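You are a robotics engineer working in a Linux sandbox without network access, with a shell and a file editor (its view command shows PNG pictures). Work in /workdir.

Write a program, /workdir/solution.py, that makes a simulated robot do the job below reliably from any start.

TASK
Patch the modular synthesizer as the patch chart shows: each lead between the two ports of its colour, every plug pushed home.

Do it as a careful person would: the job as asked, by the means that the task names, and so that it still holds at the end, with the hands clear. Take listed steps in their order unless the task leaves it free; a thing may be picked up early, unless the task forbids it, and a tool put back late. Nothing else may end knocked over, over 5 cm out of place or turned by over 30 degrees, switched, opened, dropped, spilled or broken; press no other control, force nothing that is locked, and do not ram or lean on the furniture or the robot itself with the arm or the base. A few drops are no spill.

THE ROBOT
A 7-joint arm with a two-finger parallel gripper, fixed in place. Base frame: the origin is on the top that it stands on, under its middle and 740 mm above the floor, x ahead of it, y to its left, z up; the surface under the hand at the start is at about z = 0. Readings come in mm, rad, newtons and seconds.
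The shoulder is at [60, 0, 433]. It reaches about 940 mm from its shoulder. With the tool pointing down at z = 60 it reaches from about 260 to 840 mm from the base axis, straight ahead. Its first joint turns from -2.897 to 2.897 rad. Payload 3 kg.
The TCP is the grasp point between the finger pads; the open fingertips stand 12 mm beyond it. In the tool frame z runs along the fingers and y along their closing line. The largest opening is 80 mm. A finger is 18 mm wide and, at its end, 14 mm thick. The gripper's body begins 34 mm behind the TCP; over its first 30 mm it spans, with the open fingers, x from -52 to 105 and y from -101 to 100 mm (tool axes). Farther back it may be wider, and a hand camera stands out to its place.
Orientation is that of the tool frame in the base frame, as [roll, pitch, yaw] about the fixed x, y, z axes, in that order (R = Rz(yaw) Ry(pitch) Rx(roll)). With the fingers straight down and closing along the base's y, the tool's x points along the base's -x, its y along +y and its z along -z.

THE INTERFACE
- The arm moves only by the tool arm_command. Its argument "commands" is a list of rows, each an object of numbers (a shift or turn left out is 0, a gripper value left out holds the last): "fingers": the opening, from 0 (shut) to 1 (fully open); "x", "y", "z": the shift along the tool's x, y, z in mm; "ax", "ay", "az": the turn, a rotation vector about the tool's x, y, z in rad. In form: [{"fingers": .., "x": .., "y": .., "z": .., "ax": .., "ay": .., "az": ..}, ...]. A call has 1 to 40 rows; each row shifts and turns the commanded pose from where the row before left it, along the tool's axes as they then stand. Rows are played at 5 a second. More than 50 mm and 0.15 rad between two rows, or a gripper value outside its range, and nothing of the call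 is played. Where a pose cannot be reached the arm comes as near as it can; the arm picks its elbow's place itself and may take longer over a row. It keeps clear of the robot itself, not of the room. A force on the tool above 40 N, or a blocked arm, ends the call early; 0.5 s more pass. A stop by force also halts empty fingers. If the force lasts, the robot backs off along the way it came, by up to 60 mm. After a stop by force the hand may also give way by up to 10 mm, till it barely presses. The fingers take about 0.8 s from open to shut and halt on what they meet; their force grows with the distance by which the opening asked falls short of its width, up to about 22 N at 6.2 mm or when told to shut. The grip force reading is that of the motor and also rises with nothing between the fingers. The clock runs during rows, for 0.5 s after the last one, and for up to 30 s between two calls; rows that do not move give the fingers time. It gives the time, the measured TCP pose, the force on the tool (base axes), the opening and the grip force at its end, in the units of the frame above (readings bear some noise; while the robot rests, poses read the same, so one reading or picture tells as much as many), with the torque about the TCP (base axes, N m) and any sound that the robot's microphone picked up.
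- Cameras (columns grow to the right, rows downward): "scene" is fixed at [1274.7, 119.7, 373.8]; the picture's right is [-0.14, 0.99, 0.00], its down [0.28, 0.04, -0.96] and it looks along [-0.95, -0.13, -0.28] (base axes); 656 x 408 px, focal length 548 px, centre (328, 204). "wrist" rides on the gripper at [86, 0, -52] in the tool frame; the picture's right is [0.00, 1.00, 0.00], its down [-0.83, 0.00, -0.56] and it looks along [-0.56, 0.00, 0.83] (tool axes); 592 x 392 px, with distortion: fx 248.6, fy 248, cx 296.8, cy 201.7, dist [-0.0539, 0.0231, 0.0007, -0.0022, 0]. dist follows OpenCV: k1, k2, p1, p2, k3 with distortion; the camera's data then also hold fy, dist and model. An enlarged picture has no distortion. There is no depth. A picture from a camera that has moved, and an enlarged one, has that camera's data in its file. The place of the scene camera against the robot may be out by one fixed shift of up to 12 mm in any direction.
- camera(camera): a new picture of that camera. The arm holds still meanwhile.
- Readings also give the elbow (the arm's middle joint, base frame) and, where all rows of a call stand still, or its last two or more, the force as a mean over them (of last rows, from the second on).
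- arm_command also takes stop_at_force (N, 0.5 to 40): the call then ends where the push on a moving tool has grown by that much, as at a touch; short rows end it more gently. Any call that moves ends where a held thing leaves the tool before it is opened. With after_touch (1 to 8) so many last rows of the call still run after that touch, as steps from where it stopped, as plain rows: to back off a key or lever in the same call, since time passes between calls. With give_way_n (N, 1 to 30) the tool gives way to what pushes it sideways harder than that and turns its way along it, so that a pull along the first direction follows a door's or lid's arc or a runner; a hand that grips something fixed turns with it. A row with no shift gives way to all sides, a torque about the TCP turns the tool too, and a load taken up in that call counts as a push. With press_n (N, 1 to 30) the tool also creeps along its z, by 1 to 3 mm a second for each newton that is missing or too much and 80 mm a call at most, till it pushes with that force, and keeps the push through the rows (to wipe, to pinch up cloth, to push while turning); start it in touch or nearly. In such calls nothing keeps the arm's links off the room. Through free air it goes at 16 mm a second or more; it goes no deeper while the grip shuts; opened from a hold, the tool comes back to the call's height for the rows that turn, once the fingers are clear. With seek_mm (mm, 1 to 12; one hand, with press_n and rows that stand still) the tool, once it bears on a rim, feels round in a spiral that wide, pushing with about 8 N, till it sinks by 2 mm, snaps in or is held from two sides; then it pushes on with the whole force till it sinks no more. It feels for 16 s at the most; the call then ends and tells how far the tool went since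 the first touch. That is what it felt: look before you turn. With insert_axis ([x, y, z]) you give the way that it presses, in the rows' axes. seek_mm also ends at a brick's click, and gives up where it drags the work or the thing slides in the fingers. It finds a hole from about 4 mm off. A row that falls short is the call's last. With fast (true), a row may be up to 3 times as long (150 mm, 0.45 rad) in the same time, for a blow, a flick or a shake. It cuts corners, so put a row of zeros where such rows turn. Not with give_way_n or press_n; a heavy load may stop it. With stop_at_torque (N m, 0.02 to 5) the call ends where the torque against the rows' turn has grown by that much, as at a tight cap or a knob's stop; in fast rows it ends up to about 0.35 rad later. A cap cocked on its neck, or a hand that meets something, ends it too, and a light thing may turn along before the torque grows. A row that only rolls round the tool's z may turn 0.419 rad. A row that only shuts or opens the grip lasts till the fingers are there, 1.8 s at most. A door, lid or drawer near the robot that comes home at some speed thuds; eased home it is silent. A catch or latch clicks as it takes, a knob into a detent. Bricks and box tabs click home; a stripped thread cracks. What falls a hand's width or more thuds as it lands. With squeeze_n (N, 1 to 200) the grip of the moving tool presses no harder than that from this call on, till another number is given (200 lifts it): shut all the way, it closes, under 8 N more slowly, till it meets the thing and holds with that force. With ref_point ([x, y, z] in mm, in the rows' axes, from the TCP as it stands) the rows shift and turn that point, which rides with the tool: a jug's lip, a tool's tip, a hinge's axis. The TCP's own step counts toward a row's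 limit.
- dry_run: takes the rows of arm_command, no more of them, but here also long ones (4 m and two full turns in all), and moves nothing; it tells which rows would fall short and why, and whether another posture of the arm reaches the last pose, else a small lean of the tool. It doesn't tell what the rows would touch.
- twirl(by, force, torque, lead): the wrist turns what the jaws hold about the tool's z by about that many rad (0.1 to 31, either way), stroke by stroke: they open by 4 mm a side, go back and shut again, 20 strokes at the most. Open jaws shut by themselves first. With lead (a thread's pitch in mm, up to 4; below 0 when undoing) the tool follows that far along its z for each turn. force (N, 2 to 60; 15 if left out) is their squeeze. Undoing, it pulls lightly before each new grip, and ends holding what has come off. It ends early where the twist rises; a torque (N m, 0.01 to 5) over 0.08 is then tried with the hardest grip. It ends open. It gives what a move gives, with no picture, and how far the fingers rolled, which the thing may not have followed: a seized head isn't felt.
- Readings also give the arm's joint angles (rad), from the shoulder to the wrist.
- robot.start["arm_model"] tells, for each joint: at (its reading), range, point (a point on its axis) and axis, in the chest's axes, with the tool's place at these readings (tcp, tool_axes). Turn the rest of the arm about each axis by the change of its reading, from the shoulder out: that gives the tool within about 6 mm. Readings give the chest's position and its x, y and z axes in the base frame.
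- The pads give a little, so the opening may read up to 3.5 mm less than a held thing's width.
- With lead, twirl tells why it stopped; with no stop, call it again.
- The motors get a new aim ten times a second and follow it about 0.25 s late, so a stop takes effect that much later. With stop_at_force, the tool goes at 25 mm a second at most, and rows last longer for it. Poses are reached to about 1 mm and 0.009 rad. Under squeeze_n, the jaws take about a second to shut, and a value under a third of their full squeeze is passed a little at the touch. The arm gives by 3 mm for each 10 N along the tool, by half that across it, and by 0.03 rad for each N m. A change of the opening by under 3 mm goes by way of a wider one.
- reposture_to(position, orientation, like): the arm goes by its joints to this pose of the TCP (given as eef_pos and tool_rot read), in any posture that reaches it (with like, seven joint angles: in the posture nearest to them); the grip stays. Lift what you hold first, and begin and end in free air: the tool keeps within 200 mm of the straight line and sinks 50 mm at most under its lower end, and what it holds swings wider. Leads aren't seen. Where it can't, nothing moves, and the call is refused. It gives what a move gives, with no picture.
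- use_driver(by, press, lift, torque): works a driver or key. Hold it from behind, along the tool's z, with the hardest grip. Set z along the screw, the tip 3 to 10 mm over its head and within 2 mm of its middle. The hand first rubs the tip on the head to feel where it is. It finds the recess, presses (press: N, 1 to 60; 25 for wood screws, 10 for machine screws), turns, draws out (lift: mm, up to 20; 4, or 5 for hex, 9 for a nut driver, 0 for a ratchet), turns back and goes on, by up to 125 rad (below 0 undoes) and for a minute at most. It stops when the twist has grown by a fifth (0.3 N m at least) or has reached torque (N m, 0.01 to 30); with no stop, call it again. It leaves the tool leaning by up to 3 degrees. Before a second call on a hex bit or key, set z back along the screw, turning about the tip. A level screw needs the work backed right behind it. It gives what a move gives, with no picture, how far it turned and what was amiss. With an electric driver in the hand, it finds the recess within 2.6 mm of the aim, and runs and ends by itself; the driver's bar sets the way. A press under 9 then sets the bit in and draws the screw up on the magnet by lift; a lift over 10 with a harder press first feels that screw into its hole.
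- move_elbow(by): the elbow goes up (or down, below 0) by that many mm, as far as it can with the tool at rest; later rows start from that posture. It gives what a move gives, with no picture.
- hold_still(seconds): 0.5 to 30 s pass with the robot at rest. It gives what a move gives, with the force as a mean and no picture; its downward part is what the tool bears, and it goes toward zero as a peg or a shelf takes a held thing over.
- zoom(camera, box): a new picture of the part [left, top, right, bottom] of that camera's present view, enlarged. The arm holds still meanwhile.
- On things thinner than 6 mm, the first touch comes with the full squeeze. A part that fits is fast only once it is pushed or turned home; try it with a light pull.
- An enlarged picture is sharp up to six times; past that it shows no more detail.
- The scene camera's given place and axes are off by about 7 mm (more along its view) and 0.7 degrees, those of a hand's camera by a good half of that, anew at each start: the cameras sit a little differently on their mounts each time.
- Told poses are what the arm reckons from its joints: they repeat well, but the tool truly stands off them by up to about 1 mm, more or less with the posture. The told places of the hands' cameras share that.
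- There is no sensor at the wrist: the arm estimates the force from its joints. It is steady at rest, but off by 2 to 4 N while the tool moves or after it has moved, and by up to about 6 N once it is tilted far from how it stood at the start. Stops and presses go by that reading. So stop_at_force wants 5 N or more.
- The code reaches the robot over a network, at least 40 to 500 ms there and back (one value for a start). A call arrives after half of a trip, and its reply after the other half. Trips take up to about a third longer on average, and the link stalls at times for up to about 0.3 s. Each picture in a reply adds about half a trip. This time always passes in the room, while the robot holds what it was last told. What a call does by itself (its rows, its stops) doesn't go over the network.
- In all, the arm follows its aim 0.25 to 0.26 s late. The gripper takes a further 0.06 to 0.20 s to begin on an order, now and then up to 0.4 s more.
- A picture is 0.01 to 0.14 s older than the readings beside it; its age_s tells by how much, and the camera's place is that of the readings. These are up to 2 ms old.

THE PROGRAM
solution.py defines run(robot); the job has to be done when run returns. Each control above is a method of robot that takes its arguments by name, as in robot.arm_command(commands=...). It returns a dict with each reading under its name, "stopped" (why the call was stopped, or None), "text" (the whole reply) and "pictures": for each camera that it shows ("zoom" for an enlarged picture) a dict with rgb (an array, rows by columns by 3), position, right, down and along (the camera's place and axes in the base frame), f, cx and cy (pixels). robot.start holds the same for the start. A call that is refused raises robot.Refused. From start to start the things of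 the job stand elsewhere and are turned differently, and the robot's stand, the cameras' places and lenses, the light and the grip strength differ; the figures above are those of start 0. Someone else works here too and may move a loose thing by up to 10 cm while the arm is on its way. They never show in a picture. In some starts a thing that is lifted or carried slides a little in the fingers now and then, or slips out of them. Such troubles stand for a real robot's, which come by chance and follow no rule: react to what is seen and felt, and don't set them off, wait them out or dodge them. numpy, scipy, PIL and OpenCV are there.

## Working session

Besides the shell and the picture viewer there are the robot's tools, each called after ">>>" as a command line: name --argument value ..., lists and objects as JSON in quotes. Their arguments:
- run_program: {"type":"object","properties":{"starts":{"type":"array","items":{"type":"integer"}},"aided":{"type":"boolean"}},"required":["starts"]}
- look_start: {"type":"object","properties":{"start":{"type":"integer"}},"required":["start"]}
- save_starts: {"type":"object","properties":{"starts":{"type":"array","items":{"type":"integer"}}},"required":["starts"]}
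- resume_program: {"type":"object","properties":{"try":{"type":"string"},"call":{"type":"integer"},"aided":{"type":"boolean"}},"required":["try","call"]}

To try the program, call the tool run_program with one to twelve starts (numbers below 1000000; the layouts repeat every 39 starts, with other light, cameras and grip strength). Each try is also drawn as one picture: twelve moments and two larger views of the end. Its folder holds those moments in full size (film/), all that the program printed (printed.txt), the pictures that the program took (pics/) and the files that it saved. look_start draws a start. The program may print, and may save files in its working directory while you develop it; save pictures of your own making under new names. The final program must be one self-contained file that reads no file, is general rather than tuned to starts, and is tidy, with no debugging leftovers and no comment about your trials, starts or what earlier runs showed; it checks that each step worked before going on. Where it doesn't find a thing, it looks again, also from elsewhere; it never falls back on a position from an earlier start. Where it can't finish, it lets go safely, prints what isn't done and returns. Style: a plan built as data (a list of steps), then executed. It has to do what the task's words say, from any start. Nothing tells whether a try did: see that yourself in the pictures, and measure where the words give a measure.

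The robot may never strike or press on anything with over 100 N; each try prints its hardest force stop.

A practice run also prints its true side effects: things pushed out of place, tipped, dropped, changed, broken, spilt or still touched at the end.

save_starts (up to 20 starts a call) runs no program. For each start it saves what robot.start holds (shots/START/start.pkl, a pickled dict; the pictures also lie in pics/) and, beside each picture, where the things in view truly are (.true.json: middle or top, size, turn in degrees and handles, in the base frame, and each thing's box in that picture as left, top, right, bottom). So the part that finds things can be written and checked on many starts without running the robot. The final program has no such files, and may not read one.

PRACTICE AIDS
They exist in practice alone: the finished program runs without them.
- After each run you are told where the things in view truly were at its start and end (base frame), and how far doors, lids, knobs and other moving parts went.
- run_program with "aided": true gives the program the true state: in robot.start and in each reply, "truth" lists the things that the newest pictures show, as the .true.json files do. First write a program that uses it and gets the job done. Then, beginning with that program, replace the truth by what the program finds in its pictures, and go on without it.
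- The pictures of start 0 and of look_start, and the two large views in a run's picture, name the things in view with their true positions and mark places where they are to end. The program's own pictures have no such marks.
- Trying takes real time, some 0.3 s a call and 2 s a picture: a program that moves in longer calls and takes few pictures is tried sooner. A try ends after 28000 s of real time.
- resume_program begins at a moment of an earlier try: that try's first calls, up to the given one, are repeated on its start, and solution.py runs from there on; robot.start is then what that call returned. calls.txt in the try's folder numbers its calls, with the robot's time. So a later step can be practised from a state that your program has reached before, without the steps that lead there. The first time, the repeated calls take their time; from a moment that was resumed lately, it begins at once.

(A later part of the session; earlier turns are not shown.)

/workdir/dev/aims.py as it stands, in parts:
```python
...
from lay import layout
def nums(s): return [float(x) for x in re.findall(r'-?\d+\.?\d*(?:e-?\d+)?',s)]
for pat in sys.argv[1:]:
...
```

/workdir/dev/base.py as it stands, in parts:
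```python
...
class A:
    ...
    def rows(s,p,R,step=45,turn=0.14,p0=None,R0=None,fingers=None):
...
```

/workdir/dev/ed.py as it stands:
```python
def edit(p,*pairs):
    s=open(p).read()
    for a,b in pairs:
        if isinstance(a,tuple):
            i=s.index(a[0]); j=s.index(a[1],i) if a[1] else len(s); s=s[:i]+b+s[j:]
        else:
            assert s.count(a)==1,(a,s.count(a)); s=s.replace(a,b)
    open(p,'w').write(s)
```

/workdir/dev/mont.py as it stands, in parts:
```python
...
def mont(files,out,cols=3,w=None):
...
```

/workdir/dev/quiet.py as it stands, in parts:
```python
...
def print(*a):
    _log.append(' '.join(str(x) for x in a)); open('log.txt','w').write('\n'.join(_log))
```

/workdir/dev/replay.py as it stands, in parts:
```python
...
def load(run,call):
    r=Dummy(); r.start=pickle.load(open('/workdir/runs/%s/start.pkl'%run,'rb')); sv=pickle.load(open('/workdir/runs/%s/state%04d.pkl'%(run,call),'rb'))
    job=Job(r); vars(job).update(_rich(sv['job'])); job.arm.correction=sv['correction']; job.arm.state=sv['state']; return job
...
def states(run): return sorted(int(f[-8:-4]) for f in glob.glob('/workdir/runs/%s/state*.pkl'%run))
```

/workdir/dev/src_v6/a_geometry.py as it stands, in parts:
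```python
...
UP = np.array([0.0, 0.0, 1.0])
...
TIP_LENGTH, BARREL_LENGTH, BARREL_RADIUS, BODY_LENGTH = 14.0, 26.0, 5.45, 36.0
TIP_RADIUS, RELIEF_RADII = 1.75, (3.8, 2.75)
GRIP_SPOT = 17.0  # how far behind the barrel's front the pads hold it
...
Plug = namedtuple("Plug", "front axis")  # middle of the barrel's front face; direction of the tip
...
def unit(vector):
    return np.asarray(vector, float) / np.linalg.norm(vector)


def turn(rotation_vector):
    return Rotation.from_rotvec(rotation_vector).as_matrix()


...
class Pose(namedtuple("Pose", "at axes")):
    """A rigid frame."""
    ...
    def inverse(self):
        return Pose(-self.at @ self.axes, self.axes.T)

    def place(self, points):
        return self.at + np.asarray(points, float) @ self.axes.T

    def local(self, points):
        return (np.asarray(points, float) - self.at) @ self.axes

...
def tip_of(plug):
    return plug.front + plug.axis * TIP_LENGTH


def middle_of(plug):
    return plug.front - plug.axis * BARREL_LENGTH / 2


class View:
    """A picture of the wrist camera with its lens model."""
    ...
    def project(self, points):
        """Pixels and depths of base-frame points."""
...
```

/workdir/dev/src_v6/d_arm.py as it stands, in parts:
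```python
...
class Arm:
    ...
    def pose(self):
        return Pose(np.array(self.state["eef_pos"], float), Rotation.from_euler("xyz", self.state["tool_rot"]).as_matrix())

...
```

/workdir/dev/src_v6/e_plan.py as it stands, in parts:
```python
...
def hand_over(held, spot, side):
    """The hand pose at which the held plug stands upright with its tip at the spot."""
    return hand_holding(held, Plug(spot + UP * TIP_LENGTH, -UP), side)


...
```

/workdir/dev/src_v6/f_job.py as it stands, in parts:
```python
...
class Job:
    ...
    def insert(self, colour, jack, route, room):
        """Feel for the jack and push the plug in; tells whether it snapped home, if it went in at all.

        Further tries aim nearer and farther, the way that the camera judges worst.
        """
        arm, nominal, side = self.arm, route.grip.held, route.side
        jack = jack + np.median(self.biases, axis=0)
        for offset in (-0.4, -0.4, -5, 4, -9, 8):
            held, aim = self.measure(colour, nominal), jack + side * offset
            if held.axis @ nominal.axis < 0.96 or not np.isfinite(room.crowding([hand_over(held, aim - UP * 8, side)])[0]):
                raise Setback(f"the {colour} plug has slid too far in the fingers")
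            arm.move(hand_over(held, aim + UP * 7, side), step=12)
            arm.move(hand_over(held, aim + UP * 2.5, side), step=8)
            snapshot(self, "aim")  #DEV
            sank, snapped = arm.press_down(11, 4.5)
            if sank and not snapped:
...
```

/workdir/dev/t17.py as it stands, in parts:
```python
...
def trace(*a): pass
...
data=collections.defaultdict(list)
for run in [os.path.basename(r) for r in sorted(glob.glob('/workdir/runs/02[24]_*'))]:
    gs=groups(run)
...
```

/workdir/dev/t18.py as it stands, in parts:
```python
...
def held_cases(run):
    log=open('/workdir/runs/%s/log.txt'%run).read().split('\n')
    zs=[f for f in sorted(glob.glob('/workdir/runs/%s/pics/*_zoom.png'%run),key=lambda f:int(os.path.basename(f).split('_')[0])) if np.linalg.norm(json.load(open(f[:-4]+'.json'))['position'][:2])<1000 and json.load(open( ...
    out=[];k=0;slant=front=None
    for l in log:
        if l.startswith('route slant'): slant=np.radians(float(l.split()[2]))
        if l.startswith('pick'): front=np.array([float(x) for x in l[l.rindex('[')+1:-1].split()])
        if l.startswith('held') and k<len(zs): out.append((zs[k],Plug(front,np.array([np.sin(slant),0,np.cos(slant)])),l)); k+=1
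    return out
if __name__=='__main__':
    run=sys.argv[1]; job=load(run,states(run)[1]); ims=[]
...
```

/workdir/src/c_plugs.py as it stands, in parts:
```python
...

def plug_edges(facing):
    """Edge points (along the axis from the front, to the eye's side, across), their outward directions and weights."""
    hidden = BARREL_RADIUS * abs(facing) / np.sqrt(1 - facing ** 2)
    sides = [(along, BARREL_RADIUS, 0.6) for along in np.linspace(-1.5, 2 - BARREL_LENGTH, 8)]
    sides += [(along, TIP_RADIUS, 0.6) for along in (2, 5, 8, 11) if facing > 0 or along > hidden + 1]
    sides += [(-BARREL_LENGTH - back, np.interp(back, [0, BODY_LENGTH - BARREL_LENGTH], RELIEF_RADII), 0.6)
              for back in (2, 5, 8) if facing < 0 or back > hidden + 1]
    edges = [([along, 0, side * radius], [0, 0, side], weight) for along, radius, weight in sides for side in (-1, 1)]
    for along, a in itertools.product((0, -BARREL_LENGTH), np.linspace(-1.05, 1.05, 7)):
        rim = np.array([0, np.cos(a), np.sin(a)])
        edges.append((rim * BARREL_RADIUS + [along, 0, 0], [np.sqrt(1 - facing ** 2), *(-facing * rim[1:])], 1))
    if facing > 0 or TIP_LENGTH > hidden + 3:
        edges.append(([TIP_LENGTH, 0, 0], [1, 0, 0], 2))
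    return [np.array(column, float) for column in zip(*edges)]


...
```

View /workdir/view/m.png

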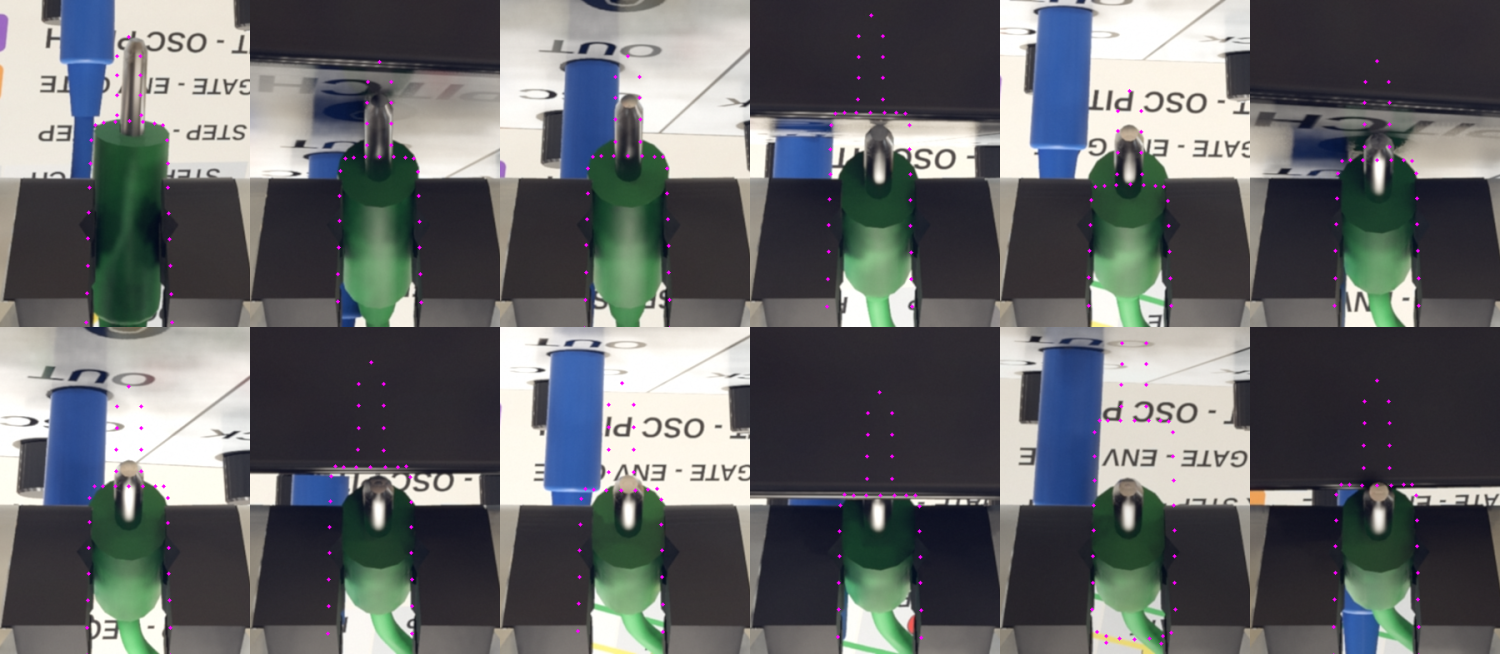

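```bash
cd /workdir; python3 - <<'EOF'
exec(open('dev/ed.py').read())
edit('src/c_plugs.py',(("def plug_edges(facing):",None),'''def plug_edges(plug, eye):
    """Points on the edges of a plug that lies in the xz plane, their outward directions and their weights."""
    sight = unit(eye - middle_of(plug))
    facing, near = sight @ plug.axis, unit((sight - plug.axis * (sight @ plug.axis)) * [1, 0, 1])
    hidden = BARREL_RADIUS * abs(facing) / np.sqrt(1 - facing ** 2)
    sides = [(along, BARREL_RADIUS) for along in np.linspace(-1.5, 2 - BARREL_LENGTH, 8)]
    sides += [(along, TIP_RADIUS) for along in (2, 5, 8, 11) if facing > 0 or along > hidden + 1]
    sides += [(-BARREL_LENGTH - back, np.interp(back, [0, BODY_LENGTH - BARREL_LENGTH], RELIEF_RADII))
              for back in (2, 5, 8) if facing < 0 or back > hidden + 1]
    edges = [([along, 0, side * radius], [0, 0, side], 0.6) for along, radius in sides for side in (-1, 1)]
    if facing > 0 or TIP_LENGTH > hidden + 3:
        edges.append(([TIP_LENGTH, 0, 0], [1, 0, 0], 2))
    # Where the front face shows, its far rim is the outline and its near rim a faint extra edge.
    face_shows = (eye - plug.front) @ plug.axis > 5
    for along, half, weight in [(-BARREL_LENGTH, 1, 1), (0, -1 if face_shows else 1, 1)] + [(0, 1, 0.7)] * int(face_shows):
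        for angle in np.linspace(-1.05, 1.05, 7) if half > 0 else (-1.1, -0.8, -0.55, -0.45, 0.55, 0.8, 1.1):
            rim = np.array([0, half * np.cos(angle), np.sin(angle)])
            edges.append((rim * BARREL_RADIUS + [along, 0, 0], [half * np.sqrt(1 - facing ** 2), *(-half * facing * rim[1:])], weight))
    points, normals, weights = (np.array(column, float) for column in zip(*edges))
    axes = np.array([plug.axis, near, [0, 1, 0]])
    return plug.front + points @ axes, normals @ axes, weights / (weights.sum() - 0.7 * 7 * face_shows)


def fit_held(view, hand, held):
    """The plug between the fingers, in the tool frame, from the picture's edges."""
    eye, logs = hand.local(view.pose.at), np.log(view.rgb.astype(np.float32) + 12)
    near = unit((eye - held.front - held.axis * ((eye - held.front) @ held.axis)) * [1, 0, 1])
    axes = np.array([held.axis, near, [0, 1, 0]])
    # A shift towards the camera barely shows, so it has to be well borne out.
    leeway = np.array([4, 1.2, 1.2] if held.axis[0] > 0 else [0.6, 3, 1.2])

    def turned(angle):
        axis = held.axis * np.cos(angle) + near * np.sin(angle)
        return Plug(held.front + (axis - held.axis) * GRIP_SPOT, axis)

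    def best_shift(angle, shifts, image, width):
        points, normals, weights = plug_edges(turned(angle), eye)
        pixels = [view.project(hand.place(points + normals * side * width + (shifts @ axes)[:, None]))[0].astype(np.float32) for side in (-1, 1)]
        inner, outer = (cv2.remap(image, p[..., 0], p[..., 1], cv2.INTER_LINEAR, borderMode=cv2.BORDER_REPLICATE) for p in pixels)
        contrast = np.linalg.norm(inner - outer, axis=-1)
        oddness = np.hypot(np.linalg.norm(shifts / leeway, axis=1), np.hypot(0.3, np.clip(angle / 0.1, -3, 3)))
        scores = (contrast / (contrast + 0.35)) @ weights - 0.02 * oddness
        return scores.max(), angle, shifts[np.argmax(scores)]

    angle, shift = 0.0, np.zeros(3)
    for spans, counts, blur, width in (((0.8, 9, 6, 1.2), (29, 23, 15, 5), 2.0, 0.55), ((0.08, 1.2, 1.2, 0.4), (9, 9, 9, 5), 1.2, 0.3),
                                       ((0.03, 0.4, 0.5, 0.12), (9, 9, 9, 5), 1.0, 0.2)):
        turns, *steps = (np.linspace(-span, span, count) for span, count in zip(spans, counts))
        shifts, image = shift + np.array(list(itertools.product(*steps))), cv2.GaussianBlur(logs, (0, 0), blur)
        score, angle, shift = max((best_shift(angle + by, shifts, image, width) for by in turns), key=lambda fit: fit[0])
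    trace("held", shift, np.degrees(angle), score)  #DEV
    global _edges; _edges = view.project(hand.place(plug_edges(turned(angle), eye)[0] + shift @ axes))[0]  #DEV
    trust = 1 - 0.65 * np.exp(-((shift[1] + angle * (GRIP_SPOT + TIP_LENGTH)) / 4) ** 2)  # small ones are mostly noise
    plug = turned(angle * trust)
    return Plug(plug.front + shift * [1, trust, 0] @ axes, plug.axis)


'''))
EOF
python3 dev/t18.py 024_start33 11 23
```

```text
362_zoom.png held [ 0.72 -0.96  0.48] -12.851 0.325 -> held [1.12 0.07 0.28] 1.698 0.39
369_zoom.png held [-2.85 -1.56  0.26] -13.649 0.332 -> held [-9.   -2.26  0.54] 51.709 0.406
371_zoom.png held [-3.27 -0.7   0.28] -4.42 0.313 -> held [ 0.2  -2.21  0.66] -45.837 0.361
378_zoom.png held [ 2.45 -0.2  -0.74] -1.31 0.315 -> held [-1.94 -1.1   0.54] -42.972 0.337
380_zoom.png held [-7.46 -1.36  0.6 ] -12.544 0.318 -> held [-0.95 -2.21  0.14] 45.591 0.414
387_zoom.png held [-3.89 -0.21  0.2 ] -6.671 0.317 -> held [-0.84 -2.59  0.28] 48.128 0.446
389_zoom.png held [-3.55  1.1  -0.86] -5.443 0.314 -> held [-3.99  0.43 -0.66] 1.985 0.319
395_zoom.png held [-0.94 -0.12 -0.52] -0.409 0.322 -> held [-1.44 -0.6   0.54] 4.42 0.364
397_zoom.png held [-3.67  0.08 -0.6 ] 0.123 0.307 -> held [-1.54 -0.16  0.34] 46.696 0.381
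405_zoom.png held [-4.61 -1.32  0.6 ] -1.289 0.281 -> held [-4.71 -1.16  0.6 ] 2.558 0.384
407_zoom.png held [ 5.21 -0.44  1.26] 0.859 0.326 -> held [ 5.11 -0.87  1.12] 1.698 0.408
413_zoom.png held [-3.17 -0.12  0.14] -0.716 0.279 -> held [-3.99 -0.26  0.14] 6.262 0.348
cpu 0.6248323917388916
```

View /workdir/view/m.png

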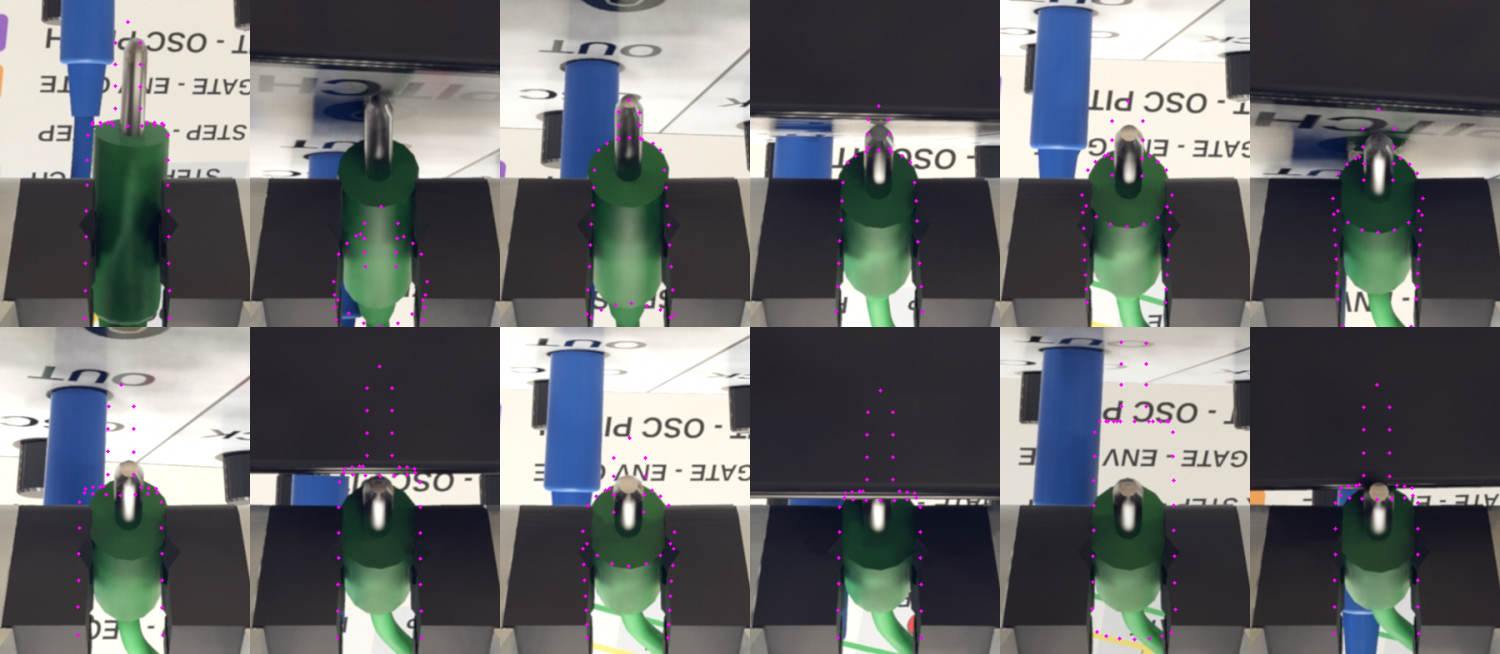

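```bash
cd /workdir; python3 - <<'EOF'
exec(open('dev/ed.py').read())
edit('src/c_plugs.py',('''    face_shows = (eye - plug.front) @ plug.axis > 5
    for along, half, weight in [(-BARREL_LENGTH, 1, 1), (0, -1 if face_shows else 1, 1)] + [(0, 1, 0.7)] * int(face_shows):
''','''    face = unit(eye - plug.front) @ plug.axis
    extra = np.interp(face, [0.12, 0.25], [0, 0.7])
    for along, half, weight in ((-BARREL_LENGTH, 1, 1), (0, -1 if face > 0 else 1, 1), (0, 1, extra)):
'''),("weights / (weights.sum() - 0.7 * 7 * face_shows)","weights / (weights.sum() - 7 * extra)"))
EOF
cat > dev/t19.py <<'EOF'
exec(open('/workdir/dev/t18.py').read().split("if __name__")[0])
res=[]
def trace(*a): res.append(a)
ims=[]
for run in sys.argv[1:]:
    if len(states(run))<2: continue
    job=load(run,states(run)[1]); out=[]
    for f,held,l in held_cases(run):
        v=View(pic(f),job.arm.correction); fit_held(v,v.told@job.arm.mount.inverse(),held)
        old=[float(x) for x in re.findall(r'-?\d+\.?\d*',l)]; _,s,a,sc=res[-1]
        d=(s[1]+np.radians(a)*31)-(old[1]+np.radians(old[3])*31)
        if abs(d)>1.5 or abs(s[0]-old[0])>1.5:
            print(run,os.path.basename(f),'slant %.0f'%np.degrees(np.arcsin(held.axis[0])),old,'->',s,round(a),round(sc,2))
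            im=v.rgb[:,:,::-1].copy()
            for u in _edges: cv2.circle(im,tuple(int(round(x)) for x in u),2,(255,0,255),-1)
            ims.append(im[:,150:450])
from mont import mont
mont(ims[:24],'view/m.png',8,200)
EOF
python3 dev/t19.py 022_start3 022_start5 022_start7 022_start9 024_start11 024_start12 024_start20 024_start28 024_start38 024_start33
```

```text
022_start3 094_zoom.png slant -72 [-0.84, 3.25, -0.14, 17.516, 0.553] -> [-0.7   1.41 -0.08] 8 0.57
022_start3 170_zoom.png slant 43 [-7.98, 0.47, 0.0, -2.558, 0.311] -> [-9.9   0.87 -0.06] 48 0.42
022_start3 317_zoom.png slant 54 [2.95, -0.48, -0.06, 0.307, 0.475] -> [ 3.27  0.18 -0.06] 2 0.55
022_start3 408_zoom.png slant 40 [0.0, -0.12, -0.14, 6.548, 0.611] -> [ 0.1  -0.26 -0.12] 1 0.61
022_start5 134_zoom.png slant 43 [1.64, 0.36, 1.32, 3.274, 0.458] -> [ 1.64 -1.51  1.66] 1 0.46
022_start5 415_zoom.png slant 43 [1.34, 0.47, 1.4, 3.99, 0.476] -> [1.12 0.2  1.48] 1 0.46
022_start7 093_zoom.png slant 54 [-0.52, -1.77, -0.6, -10.395, 0.459] -> [-1.42 -3.41 -0.72] 1 0.6
022_start7 101_zoom.png slant 54 [-1.0, -1.76, -0.6, -11.705, 0.543] -> [-1.12 -0.05 -0.6 ] -2 0.55
022_start7 103_zoom.png slant 54 [-0.4, -1.16, -0.48, -4.011, 0.538] -> [ 0.1   0.25 -0.48] 13 0.57
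022_start7 115_zoom.png slant 54 [-3.27, -0.1, -0.52, 0.0, 0.191] -> [ 3.99 -0.8  -0.26] 2 0.21
022_start7 236_zoom.png slant 54 [-0.62, 0.07, -0.6, -6.978, 0.495] -> [-2.04 -1.7  -0.6 ] 1 0.58
022_start7 296_zoom.png slant 54 [-0.5, -1.68, -0.54, -7.571, 0.455] -> [-1.84 -4.08 -0.74] 2 0.56
022_start7 306_zoom.png slant 54 [-2.75, -0.43, -0.6, -7.694, 0.382] -> [-8.8   1.73 -0.72] 49 0.33
022_start7 341_zoom.png slant 43 [-1.14, -1.31, -0.6, 2.578, 0.546] -> [-1.54 -1.56 -0.6 ] -3 0.51
022_start7 399_zoom.png slant 43 [-1.12, -0.76, -0.46, -2.292, 0.562] -> [ 1.54  5.01 -0.46] 10 0.48
022_start9 159_zoom.png slant 54 [3.49, -1.46, 0.26, -6.998, 0.51] -> [ 2.87 -1.45  0.32] 2 0.62
022_start9 171_zoom.png slant 54 [3.57, -0.43, 0.26, -5.709, 0.473] -> [ 2.05 -2.43  0.26] 5 0.58
022_start9 204_zoom.png slant 43 [0.0, -1.29, 0.32, 1.146, 0.607] -> [ 0.12 -1.32  0.34] 5 0.57
022_start9 324_zoom.png slant 48 [2.14, -0.4, 0.26, 4.011, 0.672] -> [ 1.54 -0.9   0.2 ] 2 0.67
022_start9 412_zoom.png slant 48 [3.79, -0.99, 0.34, -9.147, 0.556] -> [ 3.67 -1.04  0.34] 9 0.71
022_start9 421_zoom.png slant 48 [-0.92, -0.5, -0.2, 7.551, 0.367] -> [-0.64  2.9   0.4 ] 50 0.56
022_start9 423_zoom.png slant 48 [-2.02, 0.3, -0.12, 3.274, 0.344] -> [-3.59  1.41 -0.12] 9 0.41
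022_start9 433_zoom.png slant 48 [-6.65, -0.12, 0.2, -3.274, 0.324] -> [-1.67  1.98  0.46] 52 0.5
024_start11 054_zoom.png slant 43 [1.34, -1.11, -0.94, -0.716, 0.605] -> [ 1.24 -0.44 -1.  ] 3 0.64
024_start11 087_zoom.png slant 54 [-0.72, 0.68, -0.88, -5.709, 0.537] -> [-2.55 -2.57 -0.94] 2 0.65
024_start20 089_zoom.png slant 54 [1.14, -1.53, 1.2, 7.264, 0.502] -> [-0.3  -4.64  1.12] 2 0.56
024_start20 186_zoom.png slant 43 [2.05, -0.72, 0.48, 4.113, 0.439] -> [ 1.54 -1.27  0.86] 9 0.47
024_start20 216_zoom.png slant 54 [0.32, -2.39, 1.2, 5.689, 0.479] -> [-0.3  -2.91  1.14] 3 0.53
024_start20 273_zoom.png slant 54 [1.32, -0.99, 1.26, -3.028, 0.438] -> [ 0.32 -2.56  1.26] 4 0.49
024_start20 373_zoom.png slant 40 [1.22, 0.25, 1.06, 4.993, 0.484] -> [ 1.02 -0.12  1.  ] 2 0.48
024_start28 057_zoom.png slant 43 [-0.42, -0.3, -0.32, 2.005, 0.513] -> [-0.22 -0.95 -0.26] -1 0.5
024_start28 090_zoom.png slant -62 [0.1, 1.71, -0.54, -8.287, 0.511] -> [-0.1   2.74 -0.6 ] -2 0.48
024_start28 183_zoom.png slant 43 [0.32, -0.97, -0.4, 0.123, 0.62] -> [ 0.1  -0.26 -0.4 ] 3 0.63
024_start28 333_zoom.png slant 54 [0.62, -2.39, -0.54, -0.859, 0.485] -> [ 1.12 -1.29 -0.6 ] 2 0.57
024_start38 087_zoom.png slant -72 [0.52, -1.66, -0.46, 2.128, 0.577] -> [-0.4  -3.99 -0.66] -15 0.52
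024_start38 253_zoom.png slant 43 [0.2, -0.25, -0.4, 1.432, 0.569] -> [ 0.   -0.6  -0.34] -1 0.58
024_start33 053_zoom.png slant 43 [0.82, -0.77, 0.28, -2.722, 0.455] -> [ 0.42 -2.56  0.  ] 7 0.5
024_start33 063_zoom.png slant 43 [4.31, -0.5, 0.46, 0.409, 0.364] -> [ 4.51 -0.1   0.4 ] 6 0.38
024_start33 096_zoom.png slant 54 [0.12, -0.38, 0.6, -7.858, 0.353] -> [-0.92 -1.1   0.32] 1 0.47
024_start33 104_zoom.png slant 54 [-0.94, -0.07, 0.48, 1.576, 0.235] -> [4.41 0.61 1.  ] -41 0.25
024_start33 139_zoom.png slant 43 [0.1, 0.25, 0.32, -1.576, 0.408] -> [1.22 0.69 0.2 ] -37 0.35
024_start33 259_zoom.png slant 43 [1.85, -0.05, 0.26, -3.683, 0.512] -> [ 2.75 -0.87  0.54] 11 0.53
024_start33 286_zoom.png slant 54 [2.85, -0.33, 0.46, -0.716, 0.446] -> [ 0.72 -3.07  0.46] 9 0.5
024_start33 319_zoom.png slant 43 [0.0, 0.25, 0.2, -1.576, 0.49] -> [ 1.04 -0.18  0.14] 8 0.5
024_start33 362_zoom.png slant 40 [0.72, -0.96, 0.48, -12.851, 0.325] -> [ 0.72 -2.39  0.4 ] 16 0.37
024_start33 369_zoom.png slant 40 [-2.85, -1.56, 0.26, -13.649, 0.332] -> [-9.   -2.26  0.54] 52 0.41
024_start33 371_zoom.png slant 40 [-3.27, -0.7, 0.28, -4.42, 0.313] -> [ 0.2  -2.21  0.66] -46 0.36
024_start33 378_zoom.png slant 40 [2.45, -0.2, -0.74, -1.31, 0.315] -> [-1.94 -1.1   0.54] -43 0.34
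024_start33 380_zoom.png slant 40 [-7.46, -1.36, 0.6, -12.544, 0.318] -> [-0.95 -2.21  0.14] 46 0.41
024_start33 387_zoom.png slant 40 [-3.89, -0.21, 0.2, -6.671, 0.317] -> [-0.84 -2.59  0.28] 48 0.45
024_start33 389_zoom.png slant 40 [-3.55, 1.1, -0.86, -5.443, 0.314] -> [-0.94 -1.87  0.2 ] 48 0.34
024_start33 395_zoom.png slant 40 [-0.94, -0.12, -0.52, -0.409, 0.322] -> [-0.74 -1.93  0.2 ] 51 0.35
024_start33 397_zoom.png slant 40 [-3.67, 0.08, -0.6, 0.123, 0.307] -> [-1.54 -0.16  0.34] 47 0.38
024_start33 405_zoom.png slant 40 [-4.61, -1.32, 0.6, -1.289, 0.281] -> [-9.3  -2.56  0.4 ] 51 0.33
024_start33 407_zoom.png slant 40 [5.21, -0.44, 1.26, 0.859, 0.326] -> [ 2.65 -2.14  1.2 ] 48 0.35
024_start33 413_zoom.png slant 40 [-3.17, -0.12, 0.14, -0.716, 0.279] -> [-1.05 -1.51  0.26] 51 0.35
024_start33 467_zoom.png slant 43 [2.55, 0.25, 0.34, 3.151, 0.449] -> [ 3.37 -0.98  0.2 ] 10 0.5
```

View /workdir/view/m.png

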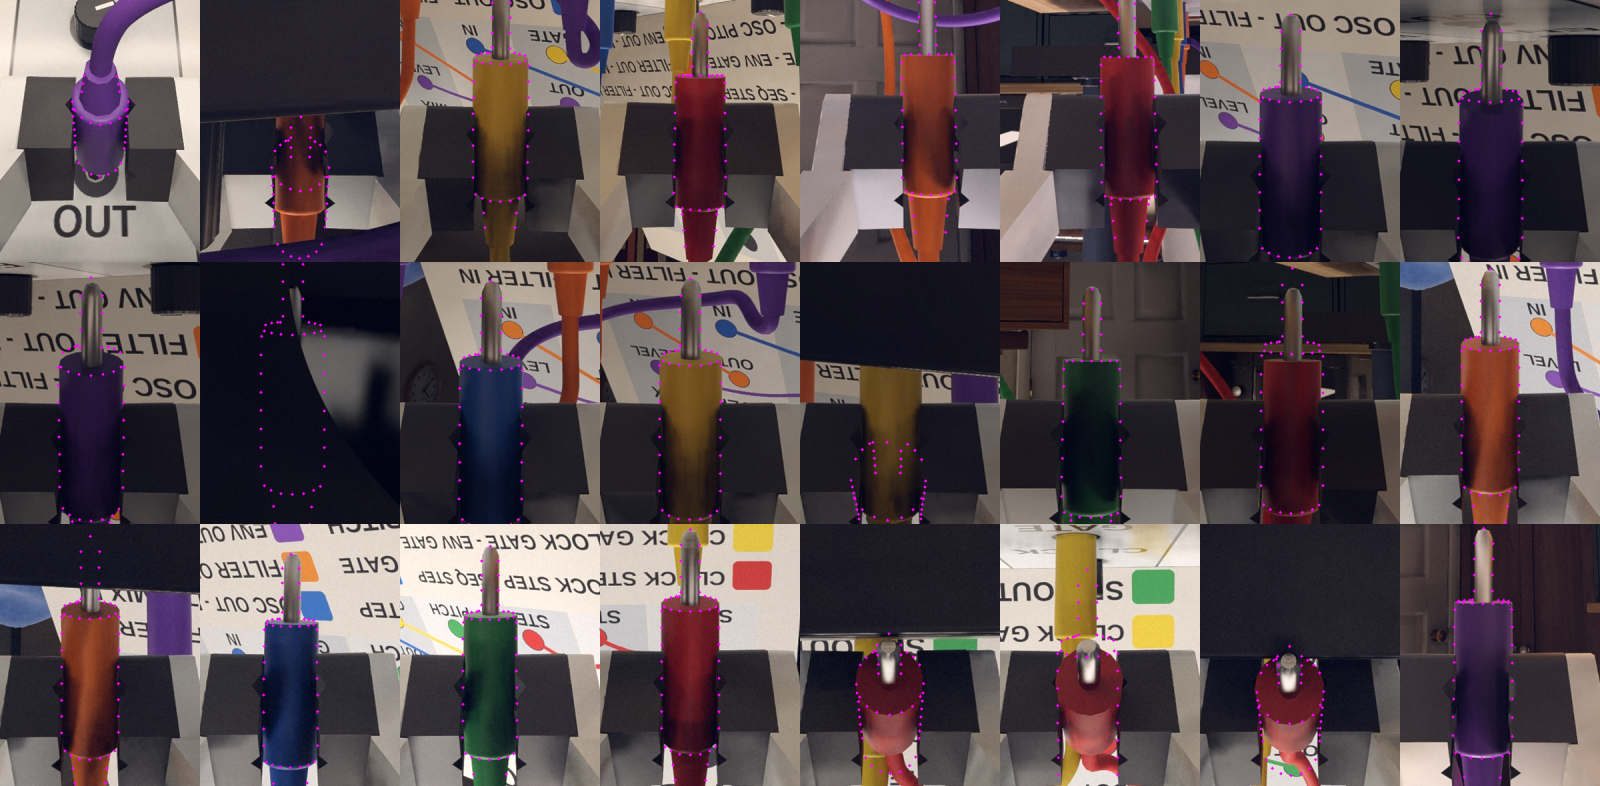

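```bash
cd /workdir; cat > dev/t20.py <<'EOF'
"""score fit_held variants against the seek offsets"""
exec(open('/workdir/dev/t18.py').read().split("if __name__")[0])
def nums(s): return [float(x) for x in re.findall(r'-?\d+\.?\d*(?:e-?\d+)?',s)]
def dataset():
    if os.path.exists('/tmp/held.pkl'): return pickle.load(open('/tmp/held.pkl','rb'))
    data=[]
    for run in [os.path.basename(r) for r in sorted(glob.glob('/workdir/runs/02[24]_*'))]:
        if len(states(run))<2: continue
        job=load(run,states(run)[1]); cases=held_cases(run); k=-1; first=False; rows=[]
        for l in open('/workdir/runs/%s/log.txt'%run):
            if l.startswith('route slant'): lean=np.radians(float(l.split()[6])); first=True
            if l.startswith('held'): k+=1
            if l.startswith('seek') and first and k<len(cases):
                first=False; f,held,hl=cases[k]; old=nums(hl); off=np.array(nums(l)[:3]); side=turn(UP*lean)@[0,1,0]
                eye=job.arm.mount.at; near=unit((eye-held.front-held.axis*((eye-held.front)@held.axis))*[1,0,1]); nw=hand_over(held,np.zeros(3),side).axes@near
                t=old[1]+np.radians(old[3])*31; used=t*(1-0.65*np.exp(-(t/4)**2))
                rows.append([run,f,tuple(held),tuple(job.arm.mount),job.arm.correction,used,off,nw,'True' in l])
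        b=np.median([r[6] for r in rows if r[8]],axis=0)
        data+=[r[:6]+[r[5]-(r[6]-b)@r[7],r[8]] for r in rows]
    pickle.dump(data,open('/tmp/held.pkl','wb')); return data
res=[]
def trace(*a): res.append(a)
def evaluate(name,show=False):
    out=[]
    for run,f,held,mount,corr,used,truth,ok in dataset():
        held=Plug(*held); v=View(pic(f),corr); p=fit_held(v,v.told@Pose(*mount).inverse(),held); _,s,a,sc=res[-1]
        eye=mount[0]; near=unit((eye-held.front-held.axis*((eye-held.front)@held.axis))*[1,0,1])
        out.append((np.degrees(np.arcsin(held.axis[0])),ok,used,truth,(tip_of(p)-tip_of(held))@near,s[1]+np.radians(a)*31,a,sc))
        if show and (not ok or abs(out[-1][4]-truth)>2): print(run,os.path.basename(f),np.array(out[-1],float))
    o=np.array(out,float)
    for lo,hi in ((30,50),(50,70),(-90,0)):
        m=(o[:,0]>lo)&(o[:,0]<hi)&(o[:,1]>0); e=o[m,4]-o[m,3]
        print(name,lo,hi,m.sum(),'old rms %.2f'%np.sqrt(np.mean((o[m,2]-o[m,3])**2)),'none %.2f'%np.sqrt(np.mean(o[m,3]**2)),'new mean %.2f rms %.2f max %.1f'%(e.mean(),np.sqrt(np.mean(e**2)),np.abs(e).max()))
if __name__=='__main__':
    src=open('/workdir/src/c_plugs.py').read(); src=src[src.index('def plug_edges'):]
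    for spec in sys.argv[1:]:
        s=src
        for pair in spec.split(';'):
            if '=>' in pair: a,b=pair.split('=>'); assert a in s,a; s=s.replace(a,b)
        exec(s); print('==',spec); evaluate('',spec.endswith('!'))
EOF
python3 dev/t20.py '!' '[0, 0.7])=>[0, 0.0]);np.clip(angle / 0.1, -3, 3)=>angle/0.1;!' > /tmp/o1.txt & python3 - <<'EOF'
EOF
wait; cat /tmp/o1.txt
```

```text
== !
022_start3 159_zoom.png [43.    0.    0.24 -0.84  0.37  0.96  1.15  0.65]
022_start3 287_zoom.png [40.    0.    0.36 -0.02  0.61  1.43  1.86  0.64]
022_start3 408_zoom.png [40.    1.    2.35  2.65  0.19  0.52  1.43  0.61]
022_start33 093_zoom.png [54.    0.   -3.07  0.17  0.33  0.86  0.72  0.5 ]
022_start33 140_zoom.png [ 48.     0.    -6.55 -11.12   4.11   4.84   6.12   0.4 ]
022_start33 221_zoom.png [40.    1.   -2.23 -0.76  6.13  6.49 13.81  0.37]
022_start33 249_zoom.png [54.    0.   -2.78 -0.12 -0.08 -0.22  1.15  0.51]
022_start5 098_zoom.png [-62.     0.    -0.05   1.4   -0.05  -0.16  -4.26   0.51]
022_start5 134_zoom.png [43.    1.    1.09  1.54 -0.48 -1.19  0.59  0.46]
022_start5 415_zoom.png [43.    0.    1.52 -1.93  0.18  0.51  0.57  0.46]
022_start7 093_zoom.png [54.    0.   -7.24 -2.17 -1.54 -2.65  1.41  0.6 ]
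022_start7 147_zoom.png [40.    0.   -0.34 -0.44 -0.64 -1.47  0.43  0.47]
022_start7 236_zoom.png [54.    0.   -2.68 -0.69 -0.36 -0.94  1.41  0.58]
022_start7 296_zoom.png [54.    0.   -5.31 -1.16 -2.06 -3.16  1.7   0.56]
022_start7 341_zoom.png [43.    1.    0.03  0.28 -1.83 -2.94 -2.56  0.51]
022_start7 399_zoom.png [43.    1.   -0.99 -1.38 10.42 10.46 10.07  0.48]
022_start9 159_zoom.png [54.    0.   -4.64 -0.83 -0.11 -0.3   2.13  0.62]
022_start9 412_zoom.png [48.    0.   -5.51 -9.49  3.    3.98  9.27  0.71]
024_start12 326_zoom.png [-62.     0.     2.79  -0.12   2.78   3.79   5.16   0.49]
024_start20 334_zoom.png [-62.     0.    -3.04  -2.02  -3.03  -3.99  -4.69   0.57]
024_start28 090_zoom.png [-62.     1.    -1.66  -1.42   0.81   1.74  -1.84   0.48]
024_start28 151_zoom.png [40.    1.    1.62  5.05  0.95  1.95  2.13  0.56]
024_start33 053_zoom.png [43.    0.   -1.18  2.75  0.41  1.05  6.67  0.5 ]
024_start33 096_zoom.png [54.    0.   -3.84 -0.67 -0.17 -0.48  1.15  0.47]
024_start33 139_zoom.png [ 43.     1.    -0.22  -0.08 -17.91 -19.26 -36.87   0.35]
024_start33 259_zoom.png [43.    1.   -1.02 -1.75  4.08  4.83 10.54  0.53]
024_start33 319_zoom.png [43.    1.   -0.22 -0.49  3.28  4.2   8.08  0.5 ]
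024_start33 362_zoom.png [40.    0.   -7.81 -2.25  5.68  6.15 15.78  0.37]
024_start33 467_zoom.png [43.    1.    0.95  0.89  3.74  4.56 10.25  0.5 ]
024_start38 087_zoom.png [-72.     1.    -0.18  -0.8  -12.06 -12.16 -15.1    0.52]
 30 50 56 old rms 0.74 none 1.16 new mean -0.03 rms 3.33 max 17.8
 50 70 17 old rms 1.12 none 0.99 new mean 0.19 rms 0.83 max 1.7
 -90 0 24 old rms 0.71 none 0.86 new mean -0.37 rms 2.45 max 11.3
== [0, 0.7])=>[0, 0.0]);np.clip(angle / 0.1, -3, 3)=>angle/0.1;!
022_start3 159_zoom.png [43.    0.    0.24 -0.84  0.37  0.96  1.15  0.65]
022_start3 287_zoom.png [40.    0.    0.36 -0.02  0.61  1.43  1.86  0.64]
022_start3 350_zoom.png [43.    1.    1.18  1.9  -0.14 -0.39 -0.72  0.56]
022_start3 408_zoom.png [40.    1.    2.35  2.65  0.19  0.52  1.43  0.61]
022_start33 093_zoom.png [54.    0.   -3.07  0.17 -0.45 -1.12 -2.44  0.44]
022_start33 140_zoom.png [ 48.     0.    -6.55 -11.12  -5.66  -6.07  -7.41   0.42]
022_start33 221_zoom.png [40.    1.   -2.23 -0.76 -2.85 -3.85  0.    0.42]
022_start33 249_zoom.png [54.    0.   -2.78 -0.12  0.03  0.09  1.72  0.45]
022_start5 098_zoom.png [-62.     0.    -0.05   1.4   -0.05  -0.16  -4.26   0.51]
022_start5 134_zoom.png [43.    1.    1.09  1.54 -0.48 -1.19  0.59  0.46]
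022_start5 415_zoom.png [43.    0.    1.52 -1.93  0.18  0.51  0.57  0.46]
022_start7 093_zoom.png [54.    0.   -7.24 -2.17 -0.48 -1.18  2.54  0.53]
022_start7 147_zoom.png [40.    0.   -0.34 -0.44 -0.64 -1.47  0.43  0.47]
022_start7 236_zoom.png [54.    0.   -2.68 -0.69 -0.14 -0.39  2.41  0.51]
022_start7 296_zoom.png [54.    0.   -5.31 -1.16 -7.63 -7.75 -6.79  0.48]
022_start7 341_zoom.png [43.    1.    0.03  0.28 -1.83 -2.94 -2.56  0.51]
022_start9 062_zoom.png [43.    1.    0.87  2.76 -0.4  -1.02 -1.74  0.59]
022_start9 159_zoom.png [54.    0.   -4.64 -0.83 -5.33 -5.8  -5.1   0.56]
022_start9 231_zoom.png [48.    1.    0.91  1.42 -1.3  -2.38 -4.97  0.65]
022_start9 290_zoom.png [48.    1.    0.04  0.21 -2.44 -3.5  -4.11  0.56]
022_start9 324_zoom.png [48.    1.    0.82  1.01 -2.73 -3.75 -4.54  0.65]
022_start9 412_zoom.png [48.    0.   -5.51 -9.49 -1.58 -2.69 -0.25  0.61]
024_start11 087_zoom.png [54.    1.   -1.32  0.22 -4.69 -5.29 -5.26  0.58]
024_start11 326_zoom.png [54.    1.    0.35  0.49 -3.23 -4.15 -5.16  0.6 ]
024_start12 326_zoom.png [-62.     0.     2.79  -0.12   2.78   3.79   5.16   0.49]
024_start20 056_zoom.png [48.    1.    1.65  2.1  -0.31 -0.81  1.88  0.4 ]
024_start20 089_zoom.png [54.    1.    1.31 -2.26 -7.22 -7.39 -7.26  0.51]
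024_start20 216_zoom.png [54.    1.    0.25 -1.01 -4.41 -5.07 -2.25  0.48]
024_start20 273_zoom.png [54.    1.   -1.52 -1.95 -4.41 -5.07 -4.54  0.45]
024_start20 334_zoom.png [-62.     0.    -3.04  -2.02  -3.03  -3.99  -4.69   0.57]
024_start28 090_zoom.png [-62.     1.    -1.66  -1.42   0.81   1.74  -1.84   0.48]
024_start28 151_zoom.png [40.    1.    1.62  5.05  0.95  1.95  2.13  0.56]
024_start33 053_zoom.png [43.    0.   -1.18  2.75 -0.35 -0.91  1.    0.48]
024_start33 096_zoom.png [54.    0.   -3.84 -0.67  0.1   0.29  2.01  0.39]
024_start33 286_zoom.png [ 54.     1.    -0.27  -0.66  -9.04  -9.11 -11.52   0.43]
024_start33 362_zoom.png [40.    0.   -7.81 -2.25  0.87  1.84  6.3   0.34]
024_start38 087_zoom.png [-72.     1.    -0.18  -0.8  -12.06 -12.16 -15.1    0.52]
024_start38 282_zoom.png [54.    1.   -0.01  1.11 -5.76 -6.15 -6.79  0.56]
 30 50 56 old rms 0.74 none 1.16 new mean -0.79 rms 1.42 max 4.1
 50 70 17 old rms 1.12 none 0.99 new mean -2.16 rms 3.50 max 8.4
 -90 0 24 old rms 0.71 none 0.86 new mean -0.37 rms 2.45 max 11.3
numpy/_core/fromnumeric.py:3860: RuntimeWarning: Mean of empty slice.
  return _methods._mean(a, axis=axis, dtype=dtype,
numpy/_core/_methods.py:144: RuntimeWarning: invalid value encountered in scalar divide
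  ret = ret.dtype.type(ret / rcount)
```

```bash
cd /workdir; python3 - <<'EOF'
exec(open('dev/ed.py').read())
edit('src/c_plugs.py',("angle, shift = 0.0, np.zeros(3)\n    for spans, counts, blur, width in (((0.8, 9, 6, 1.2), (29, 23, 15, 5)","angle, shift = 0.3 * (held.axis[0] > 0), np.zeros(3)\n    for spans, counts, blur, width in (((0.6, 9, 6, 1.2), (21, 23, 15, 5)"),
 ("weights / (weights.sum() - 7 * extra)","weights / (weights.sum() - 4 * extra)"),("- 0.02 * oddness","- 0.03 * oddness"))
EOF
(python3 dev/t20.py '!' '0.03 * odd=>0.04 * odd' 2>/dev/null > /tmp/o1.txt &  python3 dev/t20.py '- 4 * extra=>- 2 * extra' '- 4 * extra=>- 6 * extra' '0.03 * odd=>0.04 * odd;- 4 * extra=>- 6 * extra' 2>/dev/null > /tmp/o2.txt; wait); cat /tmp/o1.txt /tmp/o2.txt
```

```text
== !
022_start3 159_zoom.png [43.    0.    0.24 -0.84  0.25  0.68  0.57  0.64]
022_start3 287_zoom.png [40.    0.    0.36 -0.02  0.61  1.43  1.86  0.63]
022_start3 350_zoom.png [43.    1.    1.18  1.9  -0.14 -0.39 -0.72  0.55]
022_start3 408_zoom.png [40.    1.    2.35  2.65  0.24  0.65  1.58  0.61]
022_start33 093_zoom.png [54.    0.   -3.07  0.17  0.33  0.86  0.72  0.46]
022_start33 140_zoom.png [ 48.     0.    -6.55 -11.12  -0.06  -0.16   0.57   0.38]
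022_start33 249_zoom.png [54.    0.   -2.78 -0.12 -0.08 -0.22  1.15  0.47]
022_start5 098_zoom.png [-62.     0.    -0.05   1.4   -0.04  -0.1   -4.3    0.49]
022_start5 415_zoom.png [43.    0.    1.52 -1.93  0.46  1.15  1.43  0.45]
022_start7 093_zoom.png [54.    0.   -7.24 -2.17 -0.6  -1.41  1.    0.52]
022_start7 147_zoom.png [40.    0.   -0.34 -0.44 -0.55 -1.32  0.    0.45]
022_start7 236_zoom.png [54.    0.   -2.68 -0.69  0.09  0.25 -0.14  0.51]
022_start7 296_zoom.png [54.    0.   -5.31 -1.16 -1.1  -2.14  1.58  0.49]
022_start7 341_zoom.png [43.    1.    0.03  0.28 -1.81 -2.92 -2.29  0.5 ]
022_start9 159_zoom.png [54.    0.   -4.64 -0.83 -0.16 -0.44  1.86  0.56]
022_start9 412_zoom.png [48.    0.   -5.51 -9.49  2.94  3.92  9.17  0.64]
024_start12 326_zoom.png [-62.     0.     2.79  -0.12   2.78   3.79   5.16   0.48]
024_start20 089_zoom.png [54.    1.    1.31 -2.26  1.13  2.19  6.88  0.47]
024_start20 334_zoom.png [-62.     0.    -3.04  -2.02  -2.96  -3.94  -4.58   0.56]
024_start28 090_zoom.png [-62.     1.    -1.66  -1.42   0.75   1.65  -2.01   0.47]
024_start28 151_zoom.png [40.    1.    1.62  5.05  1.02  2.04  2.29  0.55]
024_start33 053_zoom.png [43.    0.   -1.18  2.75  1.4   2.5   5.87  0.48]
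024_start33 096_zoom.png [54.    0.   -3.84 -0.67 -0.12 -0.34  0.86  0.43]
024_start33 259_zoom.png [43.    1.   -1.02 -1.75  4.38  5.07 10.31  0.48]
024_start33 286_zoom.png [54.    1.   -0.27 -0.66  1.64  2.76  9.6   0.43]
024_start33 362_zoom.png [40.    0.   -7.81 -2.25  0.99  2.01  6.3   0.33]
024_start33 467_zoom.png [43.    1.    0.95  0.89  3.14  4.09  9.45  0.44]
 30 50 56 old rms 0.74 none 1.16 new mean -0.21 rms 1.35 max 6.1
 50 70 17 old rms 1.12 none 0.99 new mean 0.38 rms 1.25 max 3.4
 -90 0 24 old rms 0.71 none 0.86 new mean 0.12 rms 0.87 max 2.2
== 0.03 * odd=>0.04 * odd
 30 50 56 old rms 0.74 none 1.16 new mean -0.29 rms 1.16 max 4.0
 50 70 17 old rms 1.12 none 0.99 new mean 0.32 rms 0.98 max 2.1
 -90 0 24 old rms 0.71 none 0.86 new mean 0.12 rms 0.87 max 2.2
== - 4 * extra=>- 2 * extra
 30 50 56 old rms 0.74 none 1.16 new mean -0.46 rms 1.12 max 4.0
 50 70 17 old rms 1.12 none 0.99 new mean -0.34 rms 2.27 max 8.5
 -90 0 24 old rms 0.71 none 0.86 new mean 0.12 rms 0.87 max 2.2
== - 4 * extra=>- 6 * extra
 30 50 56 old rms 0.74 none 1.16 new mean -0.03 rms 1.50 max 6.9
 50 70 17 old rms 1.12 none 0.99 new mean 0.42 rms 1.24 max 3.4
 -90 0 24 old rms 0.71 none 0.86 new mean 0.12 rms 0.87 max 2.2
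== 0.03 * odd=>0.04 * odd;- 4 * extra=>- 6 * extra
 30 50 56 old rms 0.74 none 1.16 new mean -0.08 rms 1.50 max 6.9
 50 70 17 old rms 1.12 none 0.99 new mean 0.39 rms 1.19 max 3.4
 -90 0 24 old rms 0.71 none 0.86 new mean 0.12 rms 0.87 max 2.2
```

```bash
cd /workdir; python3 - <<'EOF'
exec(open('dev/ed.py').read())
edit('src/c_plugs.py',("- 0.03 * oddness","- 0.04 * oddness"),("np.clip(angle / 0.1, -3, 3)","min(angle / 0.1, 2.5)"))
edit('src/f_job.py',("(-0.4, -0.4, -5, 4, -9, 8)","(-0.4, -0.4, -4.5, 4)"))
EOF
python3 dev/t18.py 024_start33 11 17 | cut -c1-150; python3 dev/t18.py 022_start9 12 16 | cut -c1-150; python3 dev/t20.py '' 2>/dev/null
```

```text
362_zoom.png held [ 0.72 -0.96  0.48] -12.851 0.325 -> held [1.12 0.   0.28] 0.859 0.317
369_zoom.png held [-2.85 -1.56  0.26] -13.649 0.332 -> held [-7.6  -0.74  0.66] 54.288 0.315
371_zoom.png held [-3.27 -0.7   0.28] -4.42 0.313 -> held [ 1.02 -0.51  0.2 ] 48.845 0.283
378_zoom.png held [ 2.45 -0.2  -0.74] -1.31 0.315 -> held [ 1.  -0.4  0.8] 53.428 0.314
380_zoom.png held [-7.46 -1.36  0.6 ] -12.544 0.318 -> held [-1.14 -1.02  0.08] 44.261 0.338
387_zoom.png held [-3.89 -0.21  0.2 ] -6.671 0.317 -> held [-0.72 -1.7   0.26] 48.558 0.363
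cpu 0.44849514961242676
412_zoom.png held [ 3.79 -0.99  0.34] -9.147 0.556 -> held [ 3.67 -0.99  0.34] 8.881 0.623
421_zoom.png held [-0.92 -0.5  -0.2 ] 7.551 0.367 -> held [0.58 0.39 0.26] 57.009 0.532
423_zoom.png held [-2.02  0.3  -0.12] 3.274 0.344 -> held [-0.92  1.53  0.26] 50.85 0.48
433_zoom.png held [-6.65 -0.12  0.2 ] -3.274 0.324 -> held [-0.85  1.1   0.28] 55.863 0.528
cpu 0.43207573890686035
== 
 30 50 56 old rms 0.74 none 1.16 new mean -0.29 rms 1.16 max 4.0
 50 70 17 old rms 1.12 none 0.99 new mean 0.32 rms 0.98 max 2.1
 -90 0 24 old rms 0.71 none 0.86 new mean 0.12 rms 0.87 max 2.2
```

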